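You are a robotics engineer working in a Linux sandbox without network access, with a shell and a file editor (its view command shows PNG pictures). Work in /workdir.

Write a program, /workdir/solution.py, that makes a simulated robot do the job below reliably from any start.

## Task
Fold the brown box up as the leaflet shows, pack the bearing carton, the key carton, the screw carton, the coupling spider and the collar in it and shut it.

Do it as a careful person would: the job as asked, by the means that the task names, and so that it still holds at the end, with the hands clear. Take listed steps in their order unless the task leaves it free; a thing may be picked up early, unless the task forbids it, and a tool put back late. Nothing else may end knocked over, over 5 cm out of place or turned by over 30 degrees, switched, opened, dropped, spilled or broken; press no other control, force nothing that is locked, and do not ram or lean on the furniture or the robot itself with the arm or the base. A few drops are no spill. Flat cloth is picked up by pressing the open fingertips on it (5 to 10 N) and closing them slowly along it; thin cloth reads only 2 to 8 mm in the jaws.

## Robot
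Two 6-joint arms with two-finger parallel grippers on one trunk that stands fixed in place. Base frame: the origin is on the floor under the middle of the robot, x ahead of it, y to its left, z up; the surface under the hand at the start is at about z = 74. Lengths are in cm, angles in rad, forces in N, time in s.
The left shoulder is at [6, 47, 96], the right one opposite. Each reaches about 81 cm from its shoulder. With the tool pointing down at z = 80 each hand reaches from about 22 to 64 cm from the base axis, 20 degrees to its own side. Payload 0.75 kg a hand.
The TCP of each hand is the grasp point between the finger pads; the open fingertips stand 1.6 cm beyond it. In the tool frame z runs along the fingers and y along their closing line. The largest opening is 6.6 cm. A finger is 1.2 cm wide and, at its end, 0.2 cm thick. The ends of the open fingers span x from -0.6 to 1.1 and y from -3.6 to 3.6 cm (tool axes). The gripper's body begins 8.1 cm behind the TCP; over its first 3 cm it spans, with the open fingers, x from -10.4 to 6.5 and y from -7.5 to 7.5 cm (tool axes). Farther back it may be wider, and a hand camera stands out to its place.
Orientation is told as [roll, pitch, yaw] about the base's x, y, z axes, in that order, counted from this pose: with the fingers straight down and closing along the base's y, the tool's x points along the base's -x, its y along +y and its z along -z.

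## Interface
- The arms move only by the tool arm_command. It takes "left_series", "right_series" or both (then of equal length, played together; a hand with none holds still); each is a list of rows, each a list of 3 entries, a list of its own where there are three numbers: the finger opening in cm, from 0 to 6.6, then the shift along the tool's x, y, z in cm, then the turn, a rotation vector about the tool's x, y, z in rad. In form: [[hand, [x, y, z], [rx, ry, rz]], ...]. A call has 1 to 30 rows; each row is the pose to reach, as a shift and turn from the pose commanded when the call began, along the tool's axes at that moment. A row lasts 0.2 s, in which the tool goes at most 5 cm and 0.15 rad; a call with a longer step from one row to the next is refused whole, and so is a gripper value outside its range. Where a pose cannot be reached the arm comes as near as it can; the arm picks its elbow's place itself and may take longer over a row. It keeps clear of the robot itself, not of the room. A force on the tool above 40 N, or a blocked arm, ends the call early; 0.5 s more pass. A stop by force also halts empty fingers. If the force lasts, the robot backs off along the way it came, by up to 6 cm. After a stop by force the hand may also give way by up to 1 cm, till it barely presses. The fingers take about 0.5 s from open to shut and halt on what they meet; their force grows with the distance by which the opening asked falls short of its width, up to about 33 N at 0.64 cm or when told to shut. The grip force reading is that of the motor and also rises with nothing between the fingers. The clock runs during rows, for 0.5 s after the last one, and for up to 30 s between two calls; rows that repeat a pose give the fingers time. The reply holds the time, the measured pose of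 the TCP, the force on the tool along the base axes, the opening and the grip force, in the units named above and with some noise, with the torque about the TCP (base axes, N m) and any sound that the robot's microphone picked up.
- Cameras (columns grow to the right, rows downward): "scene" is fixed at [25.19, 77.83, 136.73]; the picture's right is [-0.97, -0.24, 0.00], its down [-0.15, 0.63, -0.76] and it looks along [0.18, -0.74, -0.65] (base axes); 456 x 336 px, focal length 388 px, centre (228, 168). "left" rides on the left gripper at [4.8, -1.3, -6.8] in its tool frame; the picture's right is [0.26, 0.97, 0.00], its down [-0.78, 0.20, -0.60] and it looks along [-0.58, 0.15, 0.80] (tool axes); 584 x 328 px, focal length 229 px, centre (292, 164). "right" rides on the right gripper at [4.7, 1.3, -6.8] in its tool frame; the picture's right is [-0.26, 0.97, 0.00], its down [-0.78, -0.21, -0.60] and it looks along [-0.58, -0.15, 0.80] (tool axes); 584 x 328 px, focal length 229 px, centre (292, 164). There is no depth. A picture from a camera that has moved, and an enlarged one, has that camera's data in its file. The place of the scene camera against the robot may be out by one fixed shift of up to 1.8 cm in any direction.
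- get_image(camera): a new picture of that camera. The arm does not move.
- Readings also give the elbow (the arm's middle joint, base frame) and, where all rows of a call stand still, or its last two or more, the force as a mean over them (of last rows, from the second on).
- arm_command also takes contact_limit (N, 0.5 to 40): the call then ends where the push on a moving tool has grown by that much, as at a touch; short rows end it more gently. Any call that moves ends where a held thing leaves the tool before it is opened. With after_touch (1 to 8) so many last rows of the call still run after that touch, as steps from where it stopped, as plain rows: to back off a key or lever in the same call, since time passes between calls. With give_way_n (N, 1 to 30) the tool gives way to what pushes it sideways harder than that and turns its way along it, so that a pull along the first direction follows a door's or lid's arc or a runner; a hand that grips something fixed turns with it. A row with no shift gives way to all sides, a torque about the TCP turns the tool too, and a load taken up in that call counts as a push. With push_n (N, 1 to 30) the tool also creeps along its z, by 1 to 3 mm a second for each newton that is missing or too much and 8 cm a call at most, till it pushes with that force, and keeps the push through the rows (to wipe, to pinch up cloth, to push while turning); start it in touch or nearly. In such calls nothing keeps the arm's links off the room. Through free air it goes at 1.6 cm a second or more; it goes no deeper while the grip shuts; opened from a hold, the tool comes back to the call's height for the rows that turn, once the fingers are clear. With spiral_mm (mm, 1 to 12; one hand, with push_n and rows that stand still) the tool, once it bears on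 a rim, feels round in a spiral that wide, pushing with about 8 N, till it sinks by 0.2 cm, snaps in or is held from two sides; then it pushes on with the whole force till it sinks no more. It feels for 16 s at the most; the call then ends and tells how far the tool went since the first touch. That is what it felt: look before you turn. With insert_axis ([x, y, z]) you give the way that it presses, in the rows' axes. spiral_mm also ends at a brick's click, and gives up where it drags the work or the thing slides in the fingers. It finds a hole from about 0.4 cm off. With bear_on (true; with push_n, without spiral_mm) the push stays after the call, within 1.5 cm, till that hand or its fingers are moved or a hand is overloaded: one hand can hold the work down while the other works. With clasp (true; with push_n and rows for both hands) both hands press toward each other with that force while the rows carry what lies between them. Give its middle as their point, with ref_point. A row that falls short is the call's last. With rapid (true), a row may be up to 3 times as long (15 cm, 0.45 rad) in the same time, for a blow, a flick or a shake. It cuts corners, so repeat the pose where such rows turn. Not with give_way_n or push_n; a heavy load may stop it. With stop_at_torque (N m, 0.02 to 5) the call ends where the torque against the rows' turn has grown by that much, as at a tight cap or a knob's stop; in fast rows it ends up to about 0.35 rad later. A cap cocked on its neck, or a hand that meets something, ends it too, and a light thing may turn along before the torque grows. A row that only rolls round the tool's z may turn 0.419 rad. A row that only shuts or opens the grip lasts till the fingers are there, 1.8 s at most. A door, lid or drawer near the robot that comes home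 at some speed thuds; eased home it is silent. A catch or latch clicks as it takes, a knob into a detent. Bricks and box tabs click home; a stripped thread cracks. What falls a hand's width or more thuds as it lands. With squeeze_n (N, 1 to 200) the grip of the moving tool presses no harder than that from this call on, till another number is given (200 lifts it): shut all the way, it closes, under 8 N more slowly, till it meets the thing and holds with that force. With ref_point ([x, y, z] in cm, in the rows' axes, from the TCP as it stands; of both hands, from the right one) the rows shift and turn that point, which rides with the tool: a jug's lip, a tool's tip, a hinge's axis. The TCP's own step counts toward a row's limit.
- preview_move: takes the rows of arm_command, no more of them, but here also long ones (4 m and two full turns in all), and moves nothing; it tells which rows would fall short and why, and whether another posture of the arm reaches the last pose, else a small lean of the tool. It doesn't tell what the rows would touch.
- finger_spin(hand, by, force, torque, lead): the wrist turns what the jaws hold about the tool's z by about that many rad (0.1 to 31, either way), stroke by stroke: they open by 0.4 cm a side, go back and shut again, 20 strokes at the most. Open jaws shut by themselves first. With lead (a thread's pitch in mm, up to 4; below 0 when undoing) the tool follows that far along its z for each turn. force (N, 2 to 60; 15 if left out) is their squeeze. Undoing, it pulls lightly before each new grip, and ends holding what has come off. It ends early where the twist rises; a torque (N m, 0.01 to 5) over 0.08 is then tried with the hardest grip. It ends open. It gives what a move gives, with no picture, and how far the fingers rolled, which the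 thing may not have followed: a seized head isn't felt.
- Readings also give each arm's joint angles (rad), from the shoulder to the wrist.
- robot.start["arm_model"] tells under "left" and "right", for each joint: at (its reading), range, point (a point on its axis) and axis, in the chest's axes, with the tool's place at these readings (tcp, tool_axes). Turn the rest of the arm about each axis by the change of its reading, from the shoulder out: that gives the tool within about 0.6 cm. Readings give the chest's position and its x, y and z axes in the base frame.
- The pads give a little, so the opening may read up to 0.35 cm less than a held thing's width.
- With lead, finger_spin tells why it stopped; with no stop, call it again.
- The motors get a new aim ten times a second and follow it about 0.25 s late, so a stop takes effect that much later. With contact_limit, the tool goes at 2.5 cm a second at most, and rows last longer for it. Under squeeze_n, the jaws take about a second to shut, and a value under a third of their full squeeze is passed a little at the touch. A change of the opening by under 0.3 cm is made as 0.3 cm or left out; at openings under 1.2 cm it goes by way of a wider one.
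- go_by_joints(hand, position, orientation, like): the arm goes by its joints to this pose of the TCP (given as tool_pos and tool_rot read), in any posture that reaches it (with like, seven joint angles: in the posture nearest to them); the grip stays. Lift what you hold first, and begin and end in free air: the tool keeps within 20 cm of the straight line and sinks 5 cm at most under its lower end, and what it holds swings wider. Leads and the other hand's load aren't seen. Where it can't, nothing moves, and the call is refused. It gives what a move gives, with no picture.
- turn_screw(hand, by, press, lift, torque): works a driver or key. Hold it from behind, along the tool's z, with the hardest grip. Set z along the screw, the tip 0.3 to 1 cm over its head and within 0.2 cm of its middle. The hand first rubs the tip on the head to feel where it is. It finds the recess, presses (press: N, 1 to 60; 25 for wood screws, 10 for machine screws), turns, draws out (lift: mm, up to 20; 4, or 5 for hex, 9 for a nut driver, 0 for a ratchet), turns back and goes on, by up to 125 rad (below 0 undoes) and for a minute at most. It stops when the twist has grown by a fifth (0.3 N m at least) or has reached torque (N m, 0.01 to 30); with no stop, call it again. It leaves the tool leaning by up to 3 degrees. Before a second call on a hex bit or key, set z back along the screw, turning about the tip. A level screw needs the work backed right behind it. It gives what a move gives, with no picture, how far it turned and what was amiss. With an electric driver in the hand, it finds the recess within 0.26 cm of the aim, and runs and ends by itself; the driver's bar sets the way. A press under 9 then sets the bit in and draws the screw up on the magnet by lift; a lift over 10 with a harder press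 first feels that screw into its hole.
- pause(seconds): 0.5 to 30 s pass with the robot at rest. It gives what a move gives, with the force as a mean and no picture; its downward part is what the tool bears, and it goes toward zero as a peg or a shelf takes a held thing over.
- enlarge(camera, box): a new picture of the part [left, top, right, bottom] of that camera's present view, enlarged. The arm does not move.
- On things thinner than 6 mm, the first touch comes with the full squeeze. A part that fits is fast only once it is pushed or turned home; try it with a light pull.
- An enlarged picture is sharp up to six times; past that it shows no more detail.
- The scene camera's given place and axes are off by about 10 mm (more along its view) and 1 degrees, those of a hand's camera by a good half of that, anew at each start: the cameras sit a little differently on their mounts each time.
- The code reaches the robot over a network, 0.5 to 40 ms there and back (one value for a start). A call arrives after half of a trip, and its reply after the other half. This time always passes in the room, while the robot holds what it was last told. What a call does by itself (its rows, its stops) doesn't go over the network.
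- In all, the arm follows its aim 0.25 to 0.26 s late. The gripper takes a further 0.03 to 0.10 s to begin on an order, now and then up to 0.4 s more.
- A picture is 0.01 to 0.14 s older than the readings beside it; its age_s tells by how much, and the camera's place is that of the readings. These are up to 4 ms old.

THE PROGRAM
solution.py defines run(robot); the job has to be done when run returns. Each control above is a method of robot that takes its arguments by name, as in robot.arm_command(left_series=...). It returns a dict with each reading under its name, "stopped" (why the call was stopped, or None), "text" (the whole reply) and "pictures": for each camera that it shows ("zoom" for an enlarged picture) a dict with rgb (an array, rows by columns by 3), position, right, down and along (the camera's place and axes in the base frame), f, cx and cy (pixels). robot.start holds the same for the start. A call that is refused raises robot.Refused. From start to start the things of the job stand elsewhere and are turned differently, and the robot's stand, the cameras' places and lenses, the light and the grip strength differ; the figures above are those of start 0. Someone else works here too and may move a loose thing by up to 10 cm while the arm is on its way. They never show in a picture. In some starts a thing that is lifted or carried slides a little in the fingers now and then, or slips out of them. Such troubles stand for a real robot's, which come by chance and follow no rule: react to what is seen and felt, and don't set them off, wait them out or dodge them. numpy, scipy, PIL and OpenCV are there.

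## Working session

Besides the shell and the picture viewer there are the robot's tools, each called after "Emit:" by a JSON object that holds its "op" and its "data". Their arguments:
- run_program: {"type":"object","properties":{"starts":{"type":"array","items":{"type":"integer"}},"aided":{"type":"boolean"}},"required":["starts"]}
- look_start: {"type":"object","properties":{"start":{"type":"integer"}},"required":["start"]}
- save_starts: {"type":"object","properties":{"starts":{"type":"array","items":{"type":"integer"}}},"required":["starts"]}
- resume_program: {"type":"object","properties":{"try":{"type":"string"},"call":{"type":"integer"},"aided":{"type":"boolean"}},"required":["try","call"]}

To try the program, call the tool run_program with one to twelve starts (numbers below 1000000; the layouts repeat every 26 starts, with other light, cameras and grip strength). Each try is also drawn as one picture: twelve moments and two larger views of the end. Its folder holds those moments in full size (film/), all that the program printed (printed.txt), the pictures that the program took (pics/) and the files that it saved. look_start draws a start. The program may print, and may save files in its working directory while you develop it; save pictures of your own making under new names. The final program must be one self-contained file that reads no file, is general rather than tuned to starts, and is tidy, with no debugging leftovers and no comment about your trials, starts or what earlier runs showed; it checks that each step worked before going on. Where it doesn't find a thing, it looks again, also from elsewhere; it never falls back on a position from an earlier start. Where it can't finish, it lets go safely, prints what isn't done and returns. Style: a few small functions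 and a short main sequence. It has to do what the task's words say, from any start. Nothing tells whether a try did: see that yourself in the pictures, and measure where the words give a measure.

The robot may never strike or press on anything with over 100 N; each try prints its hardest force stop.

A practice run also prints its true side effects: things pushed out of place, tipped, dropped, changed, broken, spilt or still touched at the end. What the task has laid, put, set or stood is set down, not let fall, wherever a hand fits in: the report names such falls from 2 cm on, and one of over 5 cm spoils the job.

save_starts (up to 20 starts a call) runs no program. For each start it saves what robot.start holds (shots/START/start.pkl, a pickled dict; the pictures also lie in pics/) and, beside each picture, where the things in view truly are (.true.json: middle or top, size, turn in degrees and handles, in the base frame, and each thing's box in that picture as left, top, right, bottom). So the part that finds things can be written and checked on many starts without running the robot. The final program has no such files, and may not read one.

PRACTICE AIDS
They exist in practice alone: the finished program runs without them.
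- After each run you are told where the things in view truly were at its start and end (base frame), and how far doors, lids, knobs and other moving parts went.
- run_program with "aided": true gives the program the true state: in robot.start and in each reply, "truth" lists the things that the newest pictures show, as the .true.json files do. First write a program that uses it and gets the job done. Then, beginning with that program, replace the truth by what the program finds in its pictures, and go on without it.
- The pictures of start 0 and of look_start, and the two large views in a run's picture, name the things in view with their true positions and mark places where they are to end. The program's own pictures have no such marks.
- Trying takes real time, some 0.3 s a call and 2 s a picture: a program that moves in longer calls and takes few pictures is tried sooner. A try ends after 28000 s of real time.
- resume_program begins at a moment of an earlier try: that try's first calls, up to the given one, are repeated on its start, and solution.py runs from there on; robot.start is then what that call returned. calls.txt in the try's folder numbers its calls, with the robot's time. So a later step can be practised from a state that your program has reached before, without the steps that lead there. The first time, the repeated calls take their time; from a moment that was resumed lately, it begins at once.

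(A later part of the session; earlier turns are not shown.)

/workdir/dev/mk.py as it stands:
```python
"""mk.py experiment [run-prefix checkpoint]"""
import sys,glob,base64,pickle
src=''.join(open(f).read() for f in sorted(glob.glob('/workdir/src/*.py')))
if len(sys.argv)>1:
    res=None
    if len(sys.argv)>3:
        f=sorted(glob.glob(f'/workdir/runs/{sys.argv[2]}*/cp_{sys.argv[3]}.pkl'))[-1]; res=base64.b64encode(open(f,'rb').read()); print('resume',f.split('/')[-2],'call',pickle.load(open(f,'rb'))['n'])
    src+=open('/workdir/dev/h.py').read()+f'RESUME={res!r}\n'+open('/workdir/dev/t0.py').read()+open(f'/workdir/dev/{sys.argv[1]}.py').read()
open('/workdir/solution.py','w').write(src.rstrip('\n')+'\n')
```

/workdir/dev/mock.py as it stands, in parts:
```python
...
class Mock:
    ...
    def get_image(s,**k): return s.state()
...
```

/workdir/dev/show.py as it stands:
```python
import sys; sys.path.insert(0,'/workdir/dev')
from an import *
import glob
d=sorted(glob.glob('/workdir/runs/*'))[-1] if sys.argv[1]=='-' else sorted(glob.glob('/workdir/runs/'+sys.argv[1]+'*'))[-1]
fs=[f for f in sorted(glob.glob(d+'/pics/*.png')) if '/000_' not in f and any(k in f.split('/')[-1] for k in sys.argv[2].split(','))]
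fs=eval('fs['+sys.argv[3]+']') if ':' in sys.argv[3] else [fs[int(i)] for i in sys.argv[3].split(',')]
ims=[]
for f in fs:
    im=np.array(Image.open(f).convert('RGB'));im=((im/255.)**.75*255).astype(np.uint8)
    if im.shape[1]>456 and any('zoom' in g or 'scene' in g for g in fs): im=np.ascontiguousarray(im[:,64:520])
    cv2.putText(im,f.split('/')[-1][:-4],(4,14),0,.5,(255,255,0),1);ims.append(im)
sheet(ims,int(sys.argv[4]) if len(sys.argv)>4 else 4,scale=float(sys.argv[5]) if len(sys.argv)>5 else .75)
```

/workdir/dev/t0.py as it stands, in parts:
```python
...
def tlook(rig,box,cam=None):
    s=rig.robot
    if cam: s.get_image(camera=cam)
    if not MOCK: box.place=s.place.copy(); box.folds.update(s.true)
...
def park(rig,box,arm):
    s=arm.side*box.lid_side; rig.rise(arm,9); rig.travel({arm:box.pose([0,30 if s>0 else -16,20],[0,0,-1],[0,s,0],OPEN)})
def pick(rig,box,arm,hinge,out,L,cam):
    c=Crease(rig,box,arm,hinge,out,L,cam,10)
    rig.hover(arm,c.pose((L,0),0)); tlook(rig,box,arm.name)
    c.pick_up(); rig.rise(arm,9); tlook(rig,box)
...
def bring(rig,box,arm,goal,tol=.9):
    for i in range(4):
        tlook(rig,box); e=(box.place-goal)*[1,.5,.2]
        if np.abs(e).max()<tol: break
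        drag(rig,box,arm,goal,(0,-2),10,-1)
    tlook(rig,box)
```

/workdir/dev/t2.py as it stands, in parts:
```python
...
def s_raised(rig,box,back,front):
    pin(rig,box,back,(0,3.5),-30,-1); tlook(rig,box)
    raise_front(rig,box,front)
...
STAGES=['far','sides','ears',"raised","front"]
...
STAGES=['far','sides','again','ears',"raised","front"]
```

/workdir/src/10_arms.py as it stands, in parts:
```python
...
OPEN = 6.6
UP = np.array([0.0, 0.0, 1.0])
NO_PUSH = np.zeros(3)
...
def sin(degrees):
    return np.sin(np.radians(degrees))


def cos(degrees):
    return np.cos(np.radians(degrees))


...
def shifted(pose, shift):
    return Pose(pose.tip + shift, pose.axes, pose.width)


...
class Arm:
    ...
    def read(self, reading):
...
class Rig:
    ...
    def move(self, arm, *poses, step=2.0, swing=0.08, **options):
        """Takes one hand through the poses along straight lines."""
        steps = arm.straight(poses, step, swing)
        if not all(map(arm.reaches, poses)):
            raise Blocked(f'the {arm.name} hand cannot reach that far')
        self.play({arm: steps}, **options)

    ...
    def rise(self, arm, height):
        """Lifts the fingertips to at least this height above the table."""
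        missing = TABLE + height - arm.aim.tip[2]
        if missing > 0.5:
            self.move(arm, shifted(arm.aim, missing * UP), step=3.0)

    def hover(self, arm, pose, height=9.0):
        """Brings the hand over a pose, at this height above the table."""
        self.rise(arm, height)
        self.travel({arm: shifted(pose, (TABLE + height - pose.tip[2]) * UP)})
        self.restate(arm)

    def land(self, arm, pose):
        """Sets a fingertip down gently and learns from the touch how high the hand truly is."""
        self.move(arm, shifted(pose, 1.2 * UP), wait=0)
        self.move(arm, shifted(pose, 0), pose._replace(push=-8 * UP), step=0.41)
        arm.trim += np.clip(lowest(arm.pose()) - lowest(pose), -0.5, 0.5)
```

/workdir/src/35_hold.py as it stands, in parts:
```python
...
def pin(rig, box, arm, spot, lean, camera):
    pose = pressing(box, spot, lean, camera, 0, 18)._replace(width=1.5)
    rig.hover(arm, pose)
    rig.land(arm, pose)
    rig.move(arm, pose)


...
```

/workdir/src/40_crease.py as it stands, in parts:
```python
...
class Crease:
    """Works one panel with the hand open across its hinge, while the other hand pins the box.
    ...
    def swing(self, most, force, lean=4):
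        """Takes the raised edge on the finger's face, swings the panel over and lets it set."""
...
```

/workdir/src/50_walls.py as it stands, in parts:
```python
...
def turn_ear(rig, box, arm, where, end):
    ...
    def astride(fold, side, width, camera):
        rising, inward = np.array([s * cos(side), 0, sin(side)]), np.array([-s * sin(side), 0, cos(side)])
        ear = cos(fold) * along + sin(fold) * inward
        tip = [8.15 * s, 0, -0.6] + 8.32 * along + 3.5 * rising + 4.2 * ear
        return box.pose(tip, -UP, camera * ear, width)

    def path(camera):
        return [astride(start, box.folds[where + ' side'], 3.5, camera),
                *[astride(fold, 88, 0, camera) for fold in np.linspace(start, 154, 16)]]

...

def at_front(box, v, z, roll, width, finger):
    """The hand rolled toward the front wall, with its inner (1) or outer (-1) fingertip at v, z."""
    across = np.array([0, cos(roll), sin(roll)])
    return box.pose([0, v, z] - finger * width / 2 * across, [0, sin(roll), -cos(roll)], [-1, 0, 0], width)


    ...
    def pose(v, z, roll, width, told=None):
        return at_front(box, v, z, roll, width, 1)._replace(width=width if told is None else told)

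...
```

```bash
cd /workdir && ./o "" 170 | grep -v "g0 $" | grep -v "turn_ear.*g2"
```

```text
147 pin l e[0.1 -0.2 -0.0] F[-2 4 25] w1.48 g1 
156 swing r e[-0.6 -0.1 -0.6] F[8 4 -4] w4.59 g1 fs=103
157 swing r e[0.3 -0.2 -0.2] F[13 5 19] w2.60 g5 ffe=-36 fbe=-36 fs=150
   tip [-2.85  1.99] 145.0758690642134 ffe=-79 fbe=-79 fs=161 @34.1 -3.9 -0.7
159 swing r e[-0.2 -0.1 -0.4] F[-1 -0 -3] w6.58 g0 ffe=-45 fbe=-45 fs=96
170 drag r e[-0.6 0.1 -0.1] F[-3 -1 12] w6.58 g0 @37.7 -6.7 2.2
179 drag r e[-0.6 0.5 -0.2] F[2 4 14] w6.61 g1 @38.3 -7.4 1.7
188 pin l e[-0.0 -0.1 -0.0] F[-1 1 25] w1.54 g0 @38.3 -7.9 1.5
198 swing r e[0.7 0.1 0.6] F[-4 -2 -0] w4.62 g0 ns=96
199 swing r e[-0.2 0.2 -0.2] F[-12 -4 22] w2.52 g3 nfe=-34 ns=149 nbe=-34
   tip [-3.    1.91] 147.53428045149374 nfe=-74 ns=159 nbe=-74
201 swing r e[0.1 -0.1 -0.0] F[0 -1 -3] w6.61 g0 nfe=-42 ns=95 nbe=-42
214 drag r e[0.3 -0.4 -0.2] F[3 1 8] w6.61 g0 @34.6 -5.5 -1.0
CHECKPOINT again 216
231 turn_ear l e[-0.1 0.1 -0.6] F[6 -9 -2] w2.52 g0 fbe=89
FAILED the left hand cannot reach that far ['run', 'trial', 's_ears', 'turn_ear', 'move']
```

```bash
cd /workdir && python - <<'E'
p='src/50_walls.py';s=open(p).read()
s=s.replace('''        return [astride(start, box.folds[where + ' side'], 3.5, camera),
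                *[astride(fold, 88, 0, camera) for fold in np.linspace(start, 154, 16)]]''','''        turning = [astride(fold, 88, 0, camera) for fold in np.linspace(max(start, 0), 154, 16)]
        return [astride(start, box.folds[where + ' side'], 4.5, camera)._replace(axes=turning[0].axes),
                *turning]''')
open(p,'w').write(s)
E
sed -i 's/pin(rig,box,back,(0,3.5),-30,-1)/pin(rig,box,back,(0,7),-22,-1)/' dev/t2.py dev/t1.py; sed -i 's/18)._replace(width=1.5)/18)._replace(width=0)/' src/35_hold.py
python dev/mk.py t2 047 again;  python dev/mock.py 17 | grep -v "^   "
```

```text
resume 047_start17 call 216
call 228 ['turn_ear', 's_ears'] platform 14.2 hands 99.0 q5 1.12 body z 11.7 q2 1.12
call 260 ['turn_ear', 's_ears'] platform 0.7 hands 99.0 q5 0.61 body z 11.7 q2 0.34
CHECKPOINT ears 270
CHECKPOINT raised 283
CHECKPOINT front 301
```

Emit:
{"op": "resume_program", "data": {"try": "047_start17", "call": 216, "aided": true}}

```text
start 17: the program ran to its end; ended at 645 s after 86 calls; force stops 0; side effects: spares box is still touched; spares box front is still touched; spares box inner is still touched; picture: runs/048_start17/film.png
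truly, at the start (base frame, cm): brown box middle [34.8, 2.0, 74.1], turned 2.0 degrees; bearing carton middle [59.6, 17.3, 74.9], turned -93.0 degrees; brown box inside top [34.8, 2.2, 74.3], turned 2.0 degrees; key carton middle [54.4, 9.2, 74.9], turned -106.0 degrees; screw carton middle [57.0, -0.6, 75.0], turned 59.0 degrees; coupling spider middle [59.1, -12.1, 74.8], turned 162.0 degrees; collar middle [57.5, -25.2, 74.8], turned -1.0 degrees; brown box inner wall middle [35.5, -14.5, 74.1], turned to 0.0 degrees (shut 90.0, open 0.0); brown box wall top middle [35.4, -11.8, 74.1], turned to -0.0 degrees (shut 90.0, open 0.0); brown box front wall middle [35.2, -9.0, 74.1], turned to -0.0 degrees (shut 90.0, open 0.0); brown box left front ear middle [24.7, -9.7, 74.1], turned to -0.0 degrees (shut 90.0, open 0.0); brown box lid middle [33.8, 23.6, 74.1], turned to 0.0 degrees (shut 90.0, open 0.0); brown box back wall middle [34.3, 13.1, 74.1], turned to -0.0 degrees (shut 90.0, open 0.0); brown box right front ear middle [45.8, -8.7, 74.1], turned to -0.0 degrees (shut 90.0, open 0.0); brown box right lid wing middle [43.4, 24.4, 74.1], turned to 0.0 degrees (shut 90.0, open 0.0); brown box right back ear middle [44.8, 13.5, 74.1], turned to 0.0 degrees (shut 90.0, open 0.0)
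truly, at the end (base frame, cm): brown box middle [34.8, -5.5, 74.1], turned -1.0 degrees; bearing carton middle [59.6, 17.3, 74.9], turned -93.0 degrees; brown box inside top [34.8, -5.3, 74.3], turned -1.0 degrees; key carton middle [54.4, 9.2, 74.9], turned -106.0 degrees; screw carton middle [57.0, -0.6, 75.0], turned 59.0 degrees; coupling spider middle [59.1, -12.1, 74.8], turned 162.0 degrees; collar middle [57.5, -25.2, 74.8], turned -1.0 degrees; brown box wall top middle [34.7, -14.0, 79.3], turned to 22.9 degrees (shut 90.0, open 0.0); brown box inner wall middle [34.7, -12.9, 77.4], turned to 133.7 degrees (shut 90.0, open 0.0); brown box front wall middle [34.7, -14.1, 76.6], turned to 90.5 degrees (shut 90.0, open 0.0); brown box back wall middle [34.9, 5.6, 74.2], turned to 0.2 degrees (shut 90.0, open 0.0); brown box right back ear middle [40.3, 2.8, 76.6], turned to 88.6 degrees (shut 90.0, open 0.0); brown box left front ear middle [29.4, -13.8, 76.6], turned to 89.9 degrees (shut 90.0, open 0.0); brown box right front ear middle [39.9, -13.9, 76.6], turned to 90.0 degrees (shut 90.0, open 0.0); brown box left back ear middle [29.4, 3.0, 76.6], turned to 88.4 degrees (shut 90.0, open 0.0); brown box right side middle [42.9, -5.6, 76.6], turned to 89.9 degrees (shut 90.0, open 0.0)
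truly, parts that move: brown box inner wall turns from 90 (shut) to 0 (open) degrees: 0 at the start, 0 to 134.5 on the way, 133.7 at the end; brown box wall top turns from 90 (shut) to 0 (open) degrees: -0 at the start, -0 to 22.9 on the way, 22.9 at the end; brown box front wall turns from 90 (shut) to 0 (open) degrees: -0 at the start, -0.1 to 90.5 on the way, 90.5 at the end; brown box left front ear turns from 90 (shut) to 0 (open) degrees: -0 at the start, -74.1 to 154.5 on the way, 89.9 at the end; brown box lid turns from 90 (shut) to 0 (open) degrees: 0 at the start, -0.4 to 3.7 on the way, -0.4 at the end; brown box back wall turns from 90 (shut) to 0 (open) degrees: -0 at the start, -3.9 to 0.4 on the way, 0.2 at the end; brown box right front ear turns from 90 (shut) to 0 (open) degrees: -0 at the start, -78.9 to 153.1 on the way, 90 at the end; brown box right lid wing turns from 90 (shut) to 0 (open) degrees: 0 at the start, 0 to 0.3 on the way, 0.3 at the end
```

```bash
cd /workdir && ./o "" 170 | grep -v "g0 $" | grep -v "turn_ear.*g2"; python dev/show.py - right -6: 3 .75
```

```text
230 turn_ear l e[-0.1 0.1 -0.5] F[7 -10 -3] w2.49 g0 fbe=89
237 turn_ear l e[-0.0 0.0 -0.2] F[5 -7 -2] w2.49 g0 nbe=89
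256 turn_ear r e[0.1 0.1 -0.1] F[5 5 -3] w2.46 g0 ffe=89
263 turn_ear r e[0.0 0.1 0.0] F[3 5 -3] w2.52 g0 nfe=89 lid=1 bw=-1
CHECKPOINT ears 270
276 pin l e[-0.1 0.1 -0.1] F[-3 3 28] w0.00 g20 
279 raise_front r e[0.6 -1.7 -0.5] F[-5 -14 -2] w6.61 g1 iw=15 wt=5
280 raise_front r e[0.7 -0.5 0.1] F[0 -4 -3] w6.58 g1 iw=63 wt=13 fw=6 @34.6 -5.4 -1.1
281 raise_front r e[0.6 -0.5 0.1] F[0 -3 -4] w6.58 g0 iw=72 fw=30
282 raise_front r e[0.4 -0.2 0.2] F[-3 -4 2] w6.58 g0 iw=77 fw=60
283 raise_front r e[0.3 -0.0 0.2] F[3 3 -3] w6.58 g0 iw=40 wt=1 fw=22
CHECKPOINT raised 283
285 roll_front r e[0.2 -0.2 0.1] F[-2 -2 -5] w4.06 g0 iw=46 fw=49
286 roll_front r e[0.2 -0.2 0.0] F[-4 -5 2] w4.06 g0 iw=60 wt=6 fw=69
287 roll_front r e[0.2 -0.1 0.1] F[-3 -5 3] w4.06 g0 iw=62 fw=76
288 roll_front r e[0.2 0.2 0.3] F[-2 -2 4] w4.12 g1 fw=85
290 roll_front r e[0.1 0.2 0.4] F[-1 -2 -1] w4.09 g1 iw=69
291 roll_front r e[0.1 0.3 0.5] F[-2 -1 2] w4.09 g1 iw=74 wt=9 fw=88
293 roll_front r e[0.1 0.3 0.3] F[-4 -3 4] w3.84 g1 iw=87
294 roll_front r e[0.1 0.3 0.4] F[-4 -3 4] w3.36 g1 iw=100
296 roll_front r e[0.1 0.4 0.4] F[-4 -4 5] w2.94 g1 iw=113 fw=90
297 roll_front r e[0.1 0.2 0.3] F[-4 -4 4] w2.24 g2 iw=130
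299 roll_front r e[0.1 0.4 0.6] F[-0 -1 2] w1.51 g18 iw=134 wt=19 stopped in row 2 (right hand): the held thing left the tool; the commanded pose is now the measured one
300 roll_front r e[0.1 0.3 0.6] F[-2 -4 1] w1.48 g18 
301 roll_front r e[0.2 0.6 1.0] F[-5 -5 4] w1.43 g17 wt=23
CHECKPOINT front 302
```

View /workdir/view/a.png

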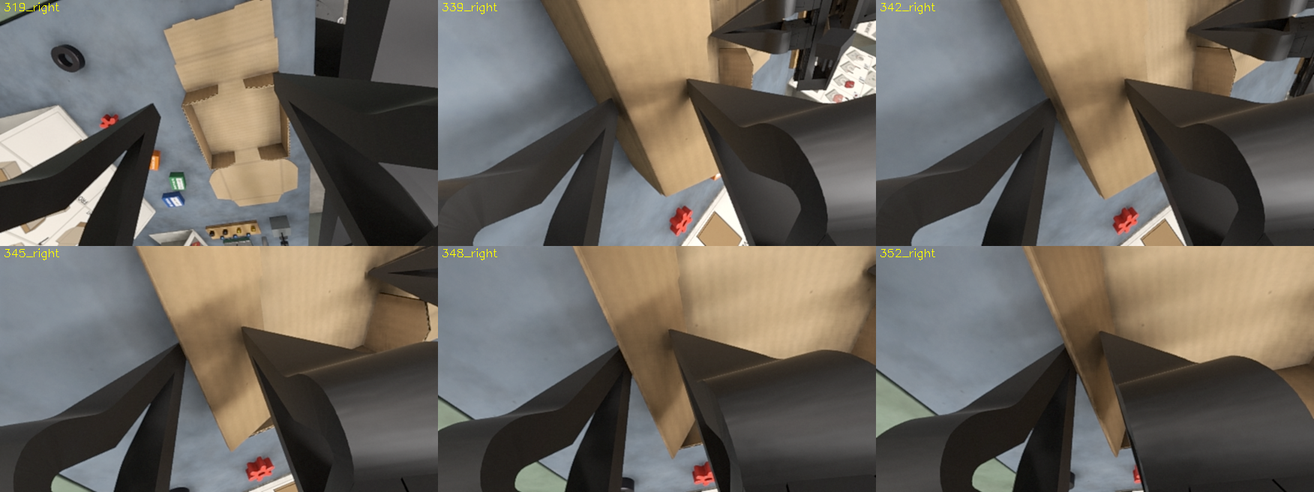

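```bash
cd /workdir
python - <<'E'
p='src/50_walls.py';s=open(p).read()
a=s.index('def at_front')
s=s[:a]+'''def at_front(box, v, z, roll, width, finger, push=NO_PUSH):
    """The hand rolled toward the front wall, with its inner (1) or outer (-1) fingertip at v, z."""
    across = np.array([0, cos(roll), sin(roll)])
    return box.pose([0, v, z] - finger * width / 2 * across, [0, sin(roll), -cos(roll)], [-1, 0, 0], width, push)


def raise_front(rig, box, arm):
    """Slides one finger under the lifted edge and swings the front wall up on it."""
    path = [(-20.0, 0.15), (-18.0, 0.15), (-16.5, 1.8)]
    path += [(-8.65 - 7.3 * cos(angle), 7.3 * sin(angle)) for angle in range(25, 106, 10)]
    poses = [at_front(box, v, z, 45, OPEN, -1) for v, z in path]
    rig.hover(arm, poses[0], 12)
    rig.land(arm, shifted(poses[0], -0.05 * UP))
    for i in range(0, 12, 3):
        rig.move(arm, *poses[i:i + 3], step=1.0)
    rig.move(arm, at_front(box, -13, 6.5, 45, OPEN, -1), at_front(box, -22, 6.5, 45, OPEN, -1))


def roll_front(rig, box, arm):
    """Rolls the inner wall over the ears and pinches it to the front wall."""
    def rolling(fold):
        top, radius = min(fold, 90), np.interp(fold, [100, 170], [1.5, 2.9])
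        v = -8.65 + 0.66 * sin(top) + radius * sin(fold) - 0.15 * cos(fold)
        z = 4.96 + 0.66 * cos(top) + radius * cos(fold) + 0.15 * sin(fold)
        roll = np.interp(fold, [30, 140], [45, 0])
        push = 10 * np.array([0, max(cos(fold), 0), -sin(fold)])
        return at_front(box, v, z, roll, 3.2 if fold < 100 else (v + 8.85) / cos(roll), 1, push)

    poses = [at_front(box, -8.65 - 7 * cos(angle), 7 * sin(angle), 45, 3.2, 1) for angle in range(38, 89, 10)]
    rig.move(arm, at_front(box, -18, 5, 45, 3.2, 1))
    rig.move(arm, *poses, step=1.0)
    for fold in range(0, 181, 15):
        rig.move(arm, rolling(fold))
        if fold % 45 == 0: rig.robot.get_image(camera=arm.name)
    rig.move(arm, rolling(180)._replace(width=0), wait=4)
    rig.move(arm, rolling(180)._replace(width=3), wait=4)
    rig.rise(arm, 12)
    rig.robot.get_image(camera=arm.name)
    print(rig.robot.true)
'''
open(p,'w').write(s)
E
python dev/mk.py t2 048 ears;  python dev/mock.py 17 | grep "^call"
```

```text
resume 048_start17 call 270
```

Emit:
{"op": "resume_program", "data": {"try": "048_start17", "call": 270, "aided": true}}

```text
start 17: the program ran to its end; ended at 660 s after 41 calls; force stops 0; side effects: none; picture: runs/049_start17/film.png
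truly, at the start (base frame, cm): brown box middle [34.8, 2.0, 74.1], turned 2.0 degrees; bearing carton middle [59.6, 17.3, 74.9], turned -93.0 degrees; brown box inside top [34.8, 2.2, 74.3], turned 2.0 degrees; key carton middle [54.4, 9.2, 74.9], turned -106.0 degrees; screw carton middle [57.0, -0.6, 75.0], turned 59.0 degrees; coupling spider middle [59.1, -12.1, 74.8], turned 162.0 degrees; collar middle [57.5, -25.2, 74.8], turned -1.0 degrees; brown box inner wall middle [35.5, -14.5, 74.1], turned to 0.0 degrees (shut 90.0, open 0.0); brown box wall top middle [35.4, -11.8, 74.1], turned to -0.0 degrees (shut 90.0, open 0.0); brown box front wall middle [35.2, -9.0, 74.1], turned to -0.0 degrees (shut 90.0, open 0.0); brown box left front ear middle [24.7, -9.7, 74.1], turned to -0.0 degrees (shut 90.0, open 0.0); brown box lid middle [33.8, 23.6, 74.1], turned to 0.0 degrees (shut 90.0, open 0.0); brown box back wall middle [34.3, 13.1, 74.1], turned to -0.0 degrees (shut 90.0, open 0.0); brown box right front ear middle [45.8, -8.7, 74.1], turned to -0.0 degrees (shut 90.0, open 0.0); brown box right lid wing middle [43.4, 24.4, 74.1], turned to 0.0 degrees (shut 90.0, open 0.0); brown box right back ear middle [44.8, 13.5, 74.1], turned to 0.0 degrees (shut 90.0, open 0.0)
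truly, at the end (base frame, cm): brown box middle [34.5, -6.4, 74.2], turned -1.0 degrees; bearing carton middle [59.6, 17.3, 74.9], turned -93.0 degrees; brown box inside top [34.5, -6.2, 74.3], turned -1.0 degrees; key carton middle [54.4, 9.2, 74.9], turned -106.0 degrees; screw carton middle [57.0, -0.6, 75.0], turned 59.0 degrees; coupling spider middle [59.1, -12.1, 74.8], turned 162.0 degrees; collar middle [57.5, -25.2, 74.8], turned -1.0 degrees; brown box back wall middle [34.7, 4.7, 74.2], turned to -0.1 degrees (shut 90.0, open 0.0); brown box right back ear middle [40.1, 1.9, 76.5], turned to 88.4 degrees (shut 90.0, open 0.0); brown box left back ear middle [29.3, 2.1, 76.5], turned to 88.2 degrees (shut 90.0, open 0.0); brown box inner wall middle [34.3, -16.0, 80.1], turned to 32.7 degrees (shut 90.0, open 0.0); brown box wall top middle [34.3, -17.9, 78.3], turned to 56.1 degrees (shut 90.0, open 0.0); brown box right side middle [42.6, -6.6, 76.6], turned to 90.8 degrees (shut 90.0, open 0.0); brown box left side middle [26.4, -6.2, 76.6], turned to 90.8 degrees (shut 90.0, open 0.0); brown box front wall middle [34.3, -16.5, 76.0], turned to 51.7 degrees (shut 90.0, open 0.0); brown box right front ear middle [39.5, -14.9, 76.5], turned to 88.6 degrees (shut 90.0, open 0.0)
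truly, parts that move: brown box inner wall turns from 90 (shut) to 0 (open) degrees: 0 at the start, 0 to 61.1 on the way, 32.7 at the end; brown box wall top turns from 90 (shut) to 0 (open) degrees: -0 at the start, -0 to 97.9 on the way, 56.1 at the end; brown box front wall turns from 90 (shut) to 0 (open) degrees: -0 at the start, -0.1 to 90.6 on the way, 51.7 at the end; brown box left front ear turns from 90 (shut) to 0 (open) degrees: -0 at the start, -41.5 to 154.5 on the way, 89.5 at the end; brown box lid turns from 90 (shut) to 0 (open) degrees: 0 at the start, -0.3 to 3.7 on the way, -0.3 at the end; brown box back wall turns from 90 (shut) to 0 (open) degrees: -0 at the start, -3.9 to 0.3 on the way, -0.1 at the end; brown box right front ear turns from 90 (shut) to 0 (open) degrees: -0 at the start, -44.5 to 153.1 on the way, 88.6 at the end; brown box right lid wing turns from 90 (shut) to 0 (open) degrees: 0 at the start, 0 to 0.3 on the way, 0.3 at the end
```

```bash
cd /workdir && ./o "" 300 ; python dev/show.py - right -6: 3 .75
```

```text
276 pin l e[-0.1 0.1 -0.0] F[-2 4 27] w0.00 g20 
281 raise_front r e[0.3 -0.3 0.0] F[-1 -3 -6] w6.61 g1 iw=13 wt=5 fw=8
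282 raise_front r e[0.3 -0.5 -0.1] F[-1 -3 -4] w6.61 g1 iw=17 wt=8 fw=33
283 raise_front r e[0.3 -0.3 0.1] F[-1 -4 -2] w6.61 g1 iw=14 wt=6 fw=66
284 raise_front r e[0.3 -0.5 0.1] F[-6 -9 5] w6.58 g1 iw=21 wt=16 fw=91
285 raise_front r e[0.1 -0.0 0.1] F[2 1 -4] w6.58 g0 iw=10 wt=2 fw=44
CHECKPOINT raised 285
286 roll_front r e[0.3 -0.1 0.0] F[-3 -2 3] w3.16 g0 
287 roll_front r e[0.3 -0.2 0.1] F[-5 -5 2] w3.14 g0 fw=85
288 roll_front r e[0.1 0.6 0.4] F[-1 -3 -3] w3.14 g0 fw=90
290 roll_front r e[0.1 0.5 0.4] F[-3 -5 3] w3.16 g0 iw=16 wt=10
291 roll_front r e[0.1 0.5 0.3] F[-4 -6 6] w3.19 g0 iw=22 wt=16
292 roll_front r e[0.0 0.4 0.4] F[-2 -4 4] w3.22 g1 wt=25
294 roll_front r e[-0.0 0.4 0.4] F[-2 -4 4] w3.22 g2 wt=37
295 roll_front r e[-0.1 0.1 -0.4] F[-1 -2 6] w3.22 g2 wt=74 fw=84
296 roll_front r e[-0.2 -0.3 -0.4] F[-3 -4 9] w3.22 g1 wt=89 fw=81
298 roll_front r e[-0.2 -0.2 -0.3] F[-5 -6 12] w2.52 g1 iw=29 fw=84 ffe=91
299 roll_front r e[-0.2 -0.0 -0.3] F[-5 -3 10] w2.52 g0 iw=32 wt=93 fw=87 nfe=91 fs=91
300 roll_front r e[-0.2 0.1 -0.2] F[-4 -3 8] w2.52 g1 iw=43
302 roll_front r e[-0.1 0.1 -0.0] F[0 1 2] w2.24 g3 iw=56 stopped in row 2 (right hand): the held thing left the tool; the commanded pose is now the measured one
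303 roll_front r e[-0.1 0.0 -0.0] F[-2 -4 -0] w2.27 g3 iw=53
304 roll_front r e[0.1 0.2 0.5] F[-1 -1 -0] w1.71 g8 iw=58 wt=98 fw=90 stopped in row 2 (right hand): the held thing left the tool; the commanded pose is now the measured one
305 roll_front r e[0.1 0.3 0.5] F[-0 0 8] w1.71 g8 
306 roll_front r e[0.2 0.6 0.8] F[1 2 5] w1.62 g25 iw=61
308 roll_front r e[0.2 0.6 0.8] F[1 1 5] w1.62 g25 
309 roll_front r e[0.3 0.6 0.7] F[1 4 0] w3.02 g0 iw=47 wt=90 fw=87 @34.6 -6.0 -1.1
{'inner wall': 32.7, 'wall top': 56.1, 'front wall': 51.7, 'near front ear': 89.5, 'lid': -0.3, 'back wall': -0.1, 'far front ear': 88.6, 'far wing': 0.3, 'far back ear': 88.4, 'flap': 0.0, 'near wing': 0.3, 'far side': 90.8, 'near side': 90.8, 'near back ear': 88.2}
CHECKPOINT front 311
```

```bash
cd /workdir && python - <<'E'
p='src/50_walls.py';s=open(p).read()
s=s.replace("top, radius = min(fold, 90), np.interp(fold, [100, 170], [1.5, 2.9])","top, radius = min(0.7 * fold, 75), np.interp(fold, [90, 150], [2.0, 3.9])")
s=s.replace("push = 10 * np.array","push = 6 * np.array").replace("3.2 if fold < 100 else (v + 8.85) / cos(roll)","3.5 if fold < 80 else (v + 8.7) / cos(roll)")
s=s.replace("    rig.move(arm, rolling(180)._replace(width=0), wait=4)\n","    rig.move(arm, rolling(180)._replace(width=0), wait=4)\n    rig.robot.get_image(camera=arm.name)\n")
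open(p,'w').write(s)
E
python dev/mk.py t2 049 raised;  python dev/mock.py 17 | grep "^call"
```

```text
resume 049_start17 call 285
```

Emit:
{"op": "resume_program", "data": {"try": "049_start17", "call": 285, "aided": true}}

```text
start 17: the program ran to its end; ended at 653 s after 25 calls; force stops 0; side effects: spares box is still touched; picture: runs/050_start17/film.png
truly, at the start (base frame, cm): brown box middle [34.8, 2.0, 74.1], turned 2.0 degrees; bearing carton middle [59.6, 17.3, 74.9], turned -93.0 degrees; brown box inside top [34.8, 2.2, 74.3], turned 2.0 degrees; key carton middle [54.4, 9.2, 74.9], turned -106.0 degrees; screw carton middle [57.0, -0.6, 75.0], turned 59.0 degrees; coupling spider middle [59.1, -12.1, 74.8], turned 162.0 degrees; collar middle [57.5, -25.2, 74.8], turned -1.0 degrees; brown box inner wall middle [35.5, -14.5, 74.1], turned to 0.0 degrees (shut 90.0, open 0.0); brown box wall top middle [35.4, -11.8, 74.1], turned to -0.0 degrees (shut 90.0, open 0.0); brown box front wall middle [35.2, -9.0, 74.1], turned to -0.0 degrees (shut 90.0, open 0.0); brown box left front ear middle [24.7, -9.7, 74.1], turned to -0.0 degrees (shut 90.0, open 0.0); brown box lid middle [33.8, 23.6, 74.1], turned to 0.0 degrees (shut 90.0, open 0.0); brown box back wall middle [34.3, 13.1, 74.1], turned to -0.0 degrees (shut 90.0, open 0.0); brown box right front ear middle [45.8, -8.7, 74.1], turned to -0.0 degrees (shut 90.0, open 0.0); brown box right lid wing middle [43.4, 24.4, 74.1], turned to 0.0 degrees (shut 90.0, open 0.0); brown box right back ear middle [44.8, 13.5, 74.1], turned to 0.0 degrees (shut 90.0, open 0.0)
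truly, at the end (base frame, cm): brown box middle [34.4, -5.6, 74.1], turned -2.0 degrees; bearing carton middle [59.6, 17.3, 74.9], turned -93.0 degrees; brown box inside top [34.4, -5.4, 74.3], turned -2.0 degrees; key carton middle [54.4, 9.2, 74.9], turned -106.0 degrees; screw carton middle [57.0, -0.6, 75.0], turned 59.0 degrees; coupling spider middle [59.1, -12.1, 74.8], turned 162.0 degrees; collar middle [57.5, -25.2, 74.8], turned -1.0 degrees; brown box back wall middle [34.8, 5.5, 74.2], turned to 0.4 degrees (shut 90.0, open 0.0); brown box right back ear middle [40.1, 2.6, 76.5], turned to 88.6 degrees (shut 90.0, open 0.0); brown box left back ear middle [29.2, 3.0, 76.5], turned to 88.4 degrees (shut 90.0, open 0.0); brown box inner wall middle [34.0, -15.1, 80.1], turned to 32.3 degrees (shut 90.0, open 0.0); brown box wall top middle [34.0, -17.1, 78.3], turned to 55.8 degrees (shut 90.0, open 0.0); brown box right side middle [42.5, -5.9, 76.6], turned to 90.0 degrees (shut 90.0, open 0.0); brown box front wall middle [34.0, -15.7, 76.1], turned to 52.1 degrees (shut 90.0, open 0.0); brown box left side middle [26.2, -5.3, 76.6], turned to 90.1 degrees (shut 90.0, open 0.0); brown box right front ear middle [39.3, -14.1, 76.6], turned to 88.6 degrees (shut 90.0, open 0.0)
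truly, parts that move: brown box inner wall turns from 90 (shut) to 0 (open) degrees: 0 at the start, 0 to 62.4 on the way, 32.3 at the end; brown box wall top turns from 90 (shut) to 0 (open) degrees: -0 at the start, -0 to 98.3 on the way, 55.8 at the end; brown box front wall turns from 90 (shut) to 0 (open) degrees: -0 at the start, -0 to 90.6 on the way, 52.1 at the end; brown box left front ear turns from 90 (shut) to 0 (open) degrees: -0 at the start, -0 to 90.6 on the way, 89.5 at the end; brown box lid turns from 90 (shut) to 0 (open) degrees: 0 at the start, -0.3 to 0.3 on the way, -0.3 at the end; brown box back wall turns from 90 (shut) to 0 (open) degrees: -0 at the start, -0.4 to 0.4 on the way, 0.4 at the end; brown box right front ear turns from 90 (shut) to 0 (open) degrees: -0 at the start, -0 to 90.4 on the way, 88.6 at the end; brown box right lid wing turns from 90 (shut) to 0 (open) degrees: 0 at the start, 0 to 0.3 on the way, 0.3 at the end
```

```bash
cd /workdir && ./o "" 300 ; python dev/show.py - right -3: 3 .75
```

```text
286 roll_front r e[0.3 -0.0 0.0] F[-4 -2 3] w3.16 g0 
287 roll_front r e[0.3 -0.1 0.2] F[-3 -5 3] w3.14 g0 fw=86
288 roll_front r e[0.2 0.3 0.3] F[0 -1 -4] w3.42 g0 fw=88
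290 roll_front r e[0.2 0.3 0.4] F[-3 -4 3] w3.44 g0 iw=12 wt=6 fw=90
291 roll_front r e[0.2 0.3 0.3] F[-3 -6 7] w3.47 g0 iw=19 wt=12
292 roll_front r e[0.1 0.2 0.4] F[-1 -4 2] w3.47 g0 iw=23 wt=19
294 roll_front r e[0.0 0.2 0.4] F[-2 -3 4] w3.47 g1 wt=31
295 roll_front r e[-0.0 0.3 0.1] F[-4 -2 7] w3.53 g3 wt=49
296 roll_front r e[-0.1 0.1 -0.1] F[-2 -2 6] w2.91 g3 wt=65
298 roll_front r e[-0.1 -0.3 -0.4] F[-3 -4 6] w3.22 g0 wt=89
299 roll_front r e[-0.1 -0.1 -0.2] F[-4 -4 6] w3.22 g0 wt=97
300 roll_front r e[-0.0 0.1 0.0] F[-4 -4 8] w3.25 g0 iw=31
302 roll_front r e[0.1 -0.1 0.1] F[-3 -4 8] w2.63 g2 iw=50
303 roll_front r e[0.2 0.2 0.5] F[-1 -1 15] w2.10 g11 iw=59
304 roll_front r e[0.2 0.6 0.7] F[2 3 8] w1.96 g21 iw=62
306 roll_front r e[0.2 0.5 0.7] F[2 2 7] w1.93 g21 
308 roll_front r e[0.2 0.5 0.6] F[1 3 2] w3.08 g1 iw=56 fw=88
{'inner wall': 32.3, 'wall top': 55.8, 'front wall': 52.1, 'near front ear': 89.5, 'lid': -0.3, 'back wall': 0.4, 'far front ear': 88.6, 'far wing': 0.3, 'far back ear': 88.6, 'flap': 0.0, 'near wing': 0.3, 'far side': 90.0, 'near side': 90.1, 'near back ear': 88.4}
CHECKPOINT front 310
```

```bash
cd /workdir && python - <<'E'
p='src/50_walls.py';s=open(p).read()
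a=s.index("    for fold in range(0, 181, 15)")
s=s[:a]+'''    rig.move(arm, *map(rolling, range(0, 151, 15)))
    for roll in (0, 0, 4, 8, 12, 16, 8, 0):
        rig.move(arm, at_front(box, -8.1, 1.9, roll, 0, 1), wait=2)
        if roll in (16, 4): rig.robot.get_image(camera=arm.name)
    rig.move(arm, at_front(box, -8.1, 1.9, 0, 3, 0), wait=4)
    rig.rise(arm, 12)
    rig.robot.get_image(camera=arm.name)
    print(rig.robot.true)
'''
open(p,'w').write(s)
E
python dev/mk.py t2 049 raised;  python dev/mock.py 17 | grep "^call"
```

```text
resume 049_start17 call 285
```

Emit:
{"op": "resume_program", "data": {"try": "049_start17", "call": 285, "aided": true}}

```text
start 17: the program ran to its end; ended at 652 s after 16 calls; force stops 0; side effects: spares box is still touched; picture: runs/051_start17/film.png
truly, at the start (base frame, cm): brown box middle [34.8, 2.0, 74.1], turned 2.0 degrees; bearing carton middle [59.6, 17.3, 74.9], turned -93.0 degrees; brown box inside top [34.8, 2.2, 74.3], turned 2.0 degrees; key carton middle [54.4, 9.2, 74.9], turned -106.0 degrees; screw carton middle [57.0, -0.6, 75.0], turned 59.0 degrees; coupling spider middle [59.1, -12.1, 74.8], turned 162.0 degrees; collar middle [57.5, -25.2, 74.8], turned -1.0 degrees; brown box inner wall middle [35.5, -14.5, 74.1], turned to 0.0 degrees (shut 90.0, open 0.0); brown box wall top middle [35.4, -11.8, 74.1], turned to -0.0 degrees (shut 90.0, open 0.0); brown box front wall middle [35.2, -9.0, 74.1], turned to -0.0 degrees (shut 90.0, open 0.0); brown box left front ear middle [24.7, -9.7, 74.1], turned to -0.0 degrees (shut 90.0, open 0.0); brown box lid middle [33.8, 23.6, 74.1], turned to 0.0 degrees (shut 90.0, open 0.0); brown box back wall middle [34.3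, 13.1, 74.1], turned to -0.0 degrees (shut 90.0, open 0.0); brown box right front ear middle [45.8, -8.7, 74.1], turned to -0.0 degrees (shut 90.0, open 0.0); brown box right lid wing middle [43.4, 24.4, 74.1], turned to 0.0 degrees (shut 90.0, open 0.0); brown box right back ear middle [44.8, 13.5, 74.1], turned to 0.0 degrees (shut 90.0, open 0.0)
truly, at the end (base frame, cm): brown box middle [34.4, -5.6, 74.1], turned -2.0 degrees; bearing carton middle [59.6, 17.3, 74.9], turned -93.0 degrees; brown box inside top [34.4, -5.4, 74.3], turned -2.0 degrees; key carton middle [54.4, 9.2, 74.9], turned -106.0 degrees; screw carton middle [57.0, -0.6, 75.0], turned 59.0 degrees; coupling spider middle [59.1, -12.1, 74.8], turned 162.0 degrees; collar middle [57.5, -25.2, 74.8], turned -1.0 degrees; brown box back wall middle [34.8, 5.5, 74.2], turned to 0.5 degrees (shut 90.0, open 0.0); brown box right back ear middle [40.1, 2.6, 76.5], turned to 88.6 degrees (shut 90.0, open 0.0); brown box left back ear middle [29.2, 3.0, 76.5], turned to 88.4 degrees (shut 90.0, open 0.0); brown box wall top middle [34.1, -13.9, 79.1], turned to 69.7 degrees (shut 90.0, open 0.0); brown box inner wall middle [34.1, -13.5, 76.8], turned to 108.4 degrees (shut 90.0, open 0.0); brown box right side middle [42.5, -5.9, 76.6], turned to 90.0 degrees (shut 90.0, open 0.0); brown box front wall middle [34.0, -14.2, 76.6], turned to 89.8 degrees (shut 90.0, open 0.0); brown box left side middle [26.2, -5.3, 76.6], turned to 90.0 degrees (shut 90.0, open 0.0); brown box lid middle [35.2, 16.0, 74.2], turned to -0.5 degrees (shut 90.0, open 0.0)
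truly, parts that move: brown box inner wall turns from 90 (shut) to 0 (open) degrees: 0 at the start, 0 to 109.2 on the way, 108.4 at the end; brown box wall top turns from 90 (shut) to 0 (open) degrees: -0 at the start, -0 to 98 on the way, 69.7 at the end; brown box front wall turns from 90 (shut) to 0 (open) degrees: -0 at the start, -0 to 90.5 on the way, 89.8 at the end; brown box left front ear turns from 90 (shut) to 0 (open) degrees: -0 at the start, -0 to 90 on the way, 89.6 at the end; brown box lid turns from 90 (shut) to 0 (open) degrees: 0 at the start, -0.5 to 0 on the way, -0.5 at the end; brown box back wall turns from 90 (shut) to 0 (open) degrees: -0 at the start, -0 to 0.5 on the way, 0.5 at the end; brown box right front ear turns from 90 (shut) to 0 (open) degrees: -0 at the start, -0 to -0 on the way, -0 at the end; brown box right lid wing turns from 90 (shut) to 0 (open) degrees: 0 at the start, 0 to 0 on the way, 0 at the end
```

```bash
cd /workdir && ./o "" 300 ; python dev/show.py - right -3: 3 .75
```

```text
286 roll_front r e[0.3 -0.0 0.0] F[-4 -2 3] w3.16 g0 
287 roll_front r e[0.3 -0.1 0.2] F[-3 -5 3] w3.14 g0 fw=86
288 roll_front r e[0.1 -0.1 0.2] F[-3 -5 8] w2.63 g3 iw=50 wt=98 fw=90 ns=90
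289 roll_front r e[0.1 0.3 0.1] F[2 4 -4] w1.88 g25 iw=65 wt=95
290 roll_front r e[0.1 0.3 0.1] F[1 3 -3] w1.88 g25 
291 roll_front r e[0.1 0.2 0.2] F[1 2 -3] w1.48 g23 iw=86 wt=81
293 roll_front r e[0.2 0.0 0.3] F[3 3 2] w1.23 g17 iw=99 wt=73
294 roll_front r e[0.2 0.0 0.3] F[2 3 2] w1.20 g16 iw=104 wt=70
295 roll_front r e[0.2 0.1 0.3] F[3 4 1] w1.34 g20 
297 roll_front r e[0.2 -0.0 0.2] F[-3 -4 6] w1.12 g25 
298 roll_front r e[0.1 -0.1 0.1] F[-4 -6 4] w0.84 g24 iw=109
299 roll_front r e[0.1 -0.0 0.1] F[-4 -4 1] w3.02 g0 
{'inner wall': 108.4, 'wall top': 69.7, 'front wall': 89.8, 'near front ear': 89.6, 'lid': -0.3, 'back wall': 0.5, 'far front ear': 90.4, 'far wing': 0.3, 'far back ear': 88.6, 'flap': 0.0, 'near wing': 0.3, 'far side': 90.0, 'near side': 90.0, 'near back ear': 88.4}
CHECKPOINT front 301
```

View /workdir/view/a.png

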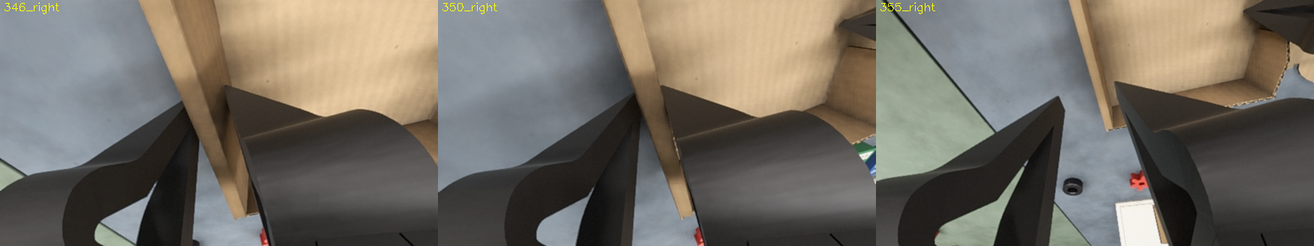

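```bash
cd /workdir
tail -18 runs/051*/calls.txt | cut -c1-250; cat >> dev/t2.py <<'E'
def s_seat(rig,box,back,front):
    spy=rig.robot
    p=lambda z,f: box.pose([0,-8.15,z],-UP,[0,-1,0],5,-f*UP)
    rig.hover(front,p(5.2,0)); rig.move(front,p(6,0)); 
    for f in (0,8,16,24): rig.move(front,p(5.1,f),step=.4); print([l for l in rig.heard.split('\n') if 'oint' not in l and not l.startswith(('left_','right_','chest'))])
    rig.rise(front,12); spy.get_image(camera='right'); print(spy.true)
    park(rig,box,front); park(rig,box,back)
def s_picked(rig,box,back,front):
    bring(rig,box,front,[38.5,-10,0]); park(rig,box,front)
    pick(rig,box,back,(7.7,25),(1,0),4.1,(0,1))
    pick(rig,box,back,(0,29.75),(0,1),3.97,(1,0))
    park(rig,box,back); bring(rig,box,front,[38.5,-10,0]); park(rig,box,front)
    pick(rig,box,back,(-7.7,22),(-1,0),4.1,(0,1))
    park(rig,box,back)
def s_wings(rig,box,back,front):
    tlook(rig,box,'left')
    pin(rig,box,front,(0,18.5),36,1); tlook(rig,box)
    for hinge,out,L,cam,tilt,lean in(((7.7,24),(1,0),4.1,(0,-1),-22,4),((-7.7,24),(-1,0),4.1,(0,-1),-12,4),((0,29.75),(0,1),3.97,(1,0),5,20)):
        c=Crease(rig,box,back,hinge,out,L,cam,tilt); c.swing(162,8,lean); tlook(rig,box,'left'); print(rig.robot.true)
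    park(rig,box,back); park(rig,box,front)
STAGES+=['seat','picked','wings']
E
python dev/mk.py t2 051 front;  python dev/mock.py 17 | grep -v "^   \|^{\|^\["
```

```text
284 626.1 s arm_command
285 628.7 s arm_command
286 630.0 s arm_command
287 633.6 s arm_command
288 638.2 s arm_command
289 639.3 s arm_command
290 640.5 s arm_command
291 642.1 s arm_command
292 642.2 s get_image
293 643.3 s arm_command
294 644.5 s arm_command
295 645.6 s arm_command
296 645.7 s get_image
297 647.5 s arm_command
298 648.9 s arm_command
299 650.6 s arm_command
300 652.2 s arm_command
301 652.2 s get_image
resume 051_start17 call 301
CHECKPOINT seat 314
CHECKPOINT picked 384
call 408 ['swing', 's_wings'] platform 6.7 hands 0.8 q5 0.50 body z 9.3 q2 0.51
call 410 ['swing', 's_wings'] platform 6.3 hands 0.8 q5 0.50 body z 9.3 q2 0.51
CHECKPOINT wings 426
```

```bash
cd /workdir && sed -i 's/((-7.7,24),(-1,0),4.1,(0,-1),-12,4)/((-7.7,25),(-1,0),4.1,(0,-1),-18,4)/' dev/t2.py; python dev/mk.py t2 051 front;  python dev/mock.py 17 | grep "^call"
```

```text
resume 051_start17 call 301
```

Emit:
{"op": "resume_program", "data": {"try": "051_start17", "call": 301, "aided": true}}

```text
start 17: the program ran to its end; ended at 936 s after 148 calls; force stops 0; side effects: none; picture: runs/052_start17/film.png
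truly, at the start (base frame, cm): brown box middle [34.8, 2.0, 74.1], turned 2.0 degrees; bearing carton middle [59.6, 17.3, 74.9], turned -93.0 degrees; brown box inside top [34.8, 2.2, 74.3], turned 2.0 degrees; key carton middle [54.4, 9.2, 74.9], turned -106.0 degrees; screw carton middle [57.0, -0.6, 75.0], turned 59.0 degrees; coupling spider middle [59.1, -12.1, 74.8], turned 162.0 degrees; collar middle [57.5, -25.2, 74.8], turned -1.0 degrees; brown box inner wall middle [35.5, -14.5, 74.1], turned to 0.0 degrees (shut 90.0, open 0.0); brown box wall top middle [35.4, -11.8, 74.1], turned to -0.0 degrees (shut 90.0, open 0.0); brown box front wall middle [35.2, -9.0, 74.1], turned to -0.0 degrees (shut 90.0, open 0.0); brown box left front ear middle [24.7, -9.7, 74.1], turned to -0.0 degrees (shut 90.0, open 0.0); brown box lid middle [33.8, 23.6, 74.1], turned to 0.0 degrees (shut 90.0, open 0.0); brown box back wall middle [34.3, 13.1, 74.1], turned to -0.0 degrees (shut 90.0, open 0.0); brown box right front ear middle [45.8, -8.7, 74.1], turned to -0.0 degrees (shut 90.0, open 0.0); brown box right lid wing middle [43.4, 24.4, 74.1], turned to 0.0 degrees (shut 90.0, open 0.0); brown box right back ear middle [44.8, 13.5, 74.1], turned to 0.0 degrees (shut 90.0, open 0.0)
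truly, at the end (base frame, cm): brown box middle [38.0, -10.7, 74.2], turned 0.0 degrees; bearing carton middle [59.6, 17.3, 74.9], turned -93.0 degrees; brown box inside top [38.0, -10.5, 74.3], turned 0.0 degrees; key carton middle [54.4, 9.2, 74.9], turned -106.0 degrees; screw carton middle [57.0, -0.6, 75.0], turned 59.0 degrees; coupling spider middle [59.1, -12.1, 74.8], turned 162.0 degrees; collar middle [57.5, -25.2, 74.8], turned -1.0 degrees; brown box inner wall middle [37.9, -20.1, 79.1], turned to 62.2 degrees (shut 90.0, open 0.0); brown box wall top middle [37.9, -22.4, 78.1], turned to 51.5 degrees (shut 90.0, open 0.0); brown box front wall middle [37.9, -20.9, 76.0], turned to 49.4 degrees (shut 90.0, open 0.0); brown box lid flap middle [38.2, 20.5, 75.5], turned to 44.5 degrees (shut 90.0, open 0.0); brown box right front ear middle [43.2, -19.1, 76.6], turned to 88.0 degrees (shut 90.0, open 0.0); brown box left front ear middle [32.7, -19.0, 76.6], turned to 88.4 degrees (shut 90.0, open 0.0); brown box right lid wing middle [45.6, 11.2, 76.0], turned to 97.2 degrees (shut 90.0, open 0.0); brown box lid middle [38.1, 10.9, 74.1], turned to 0.0 degrees (shut 90.0, open 0.0); brown box right side middle [46.1, -10.7, 76.6], turned to 89.9 degrees (shut 90.0, open 0.0)
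truly, parts that move: brown box inner wall turns from 90 (shut) to 0 (open) degrees: 0 at the start, 0 to 109.2 on the way, 62.2 at the end; brown box wall top turns from 90 (shut) to 0 (open) degrees: -0 at the start, -0 to 98 on the way, 51.5 at the end; brown box front wall turns from 90 (shut) to 0 (open) degrees: -0 at the start, -0 to 90.5 on the way, 49.4 at the end; brown box left front ear turns from 90 (shut) to 0 (open) degrees: -0 at the start, -0 to 90 on the way, 88.4 at the end; brown box lid turns from 90 (shut) to 0 (open) degrees: 0 at the start, -0.5 to 0.1 on the way, 0 at the end; brown box back wall turns from 90 (shut) to 0 (open) degrees: -0 at the start, -0.1 to 0.5 on the way, -0 at the end; brown box right front ear turns from 90 (shut) to 0 (open) degrees: -0 at the start, -0 to 88.2 on the way, 88 at the end; brown box right lid wing turns from 90 (shut) to 0 (open) degrees: 0 at the start, 0 to 164.1 on the way, 97.2 at the end
```

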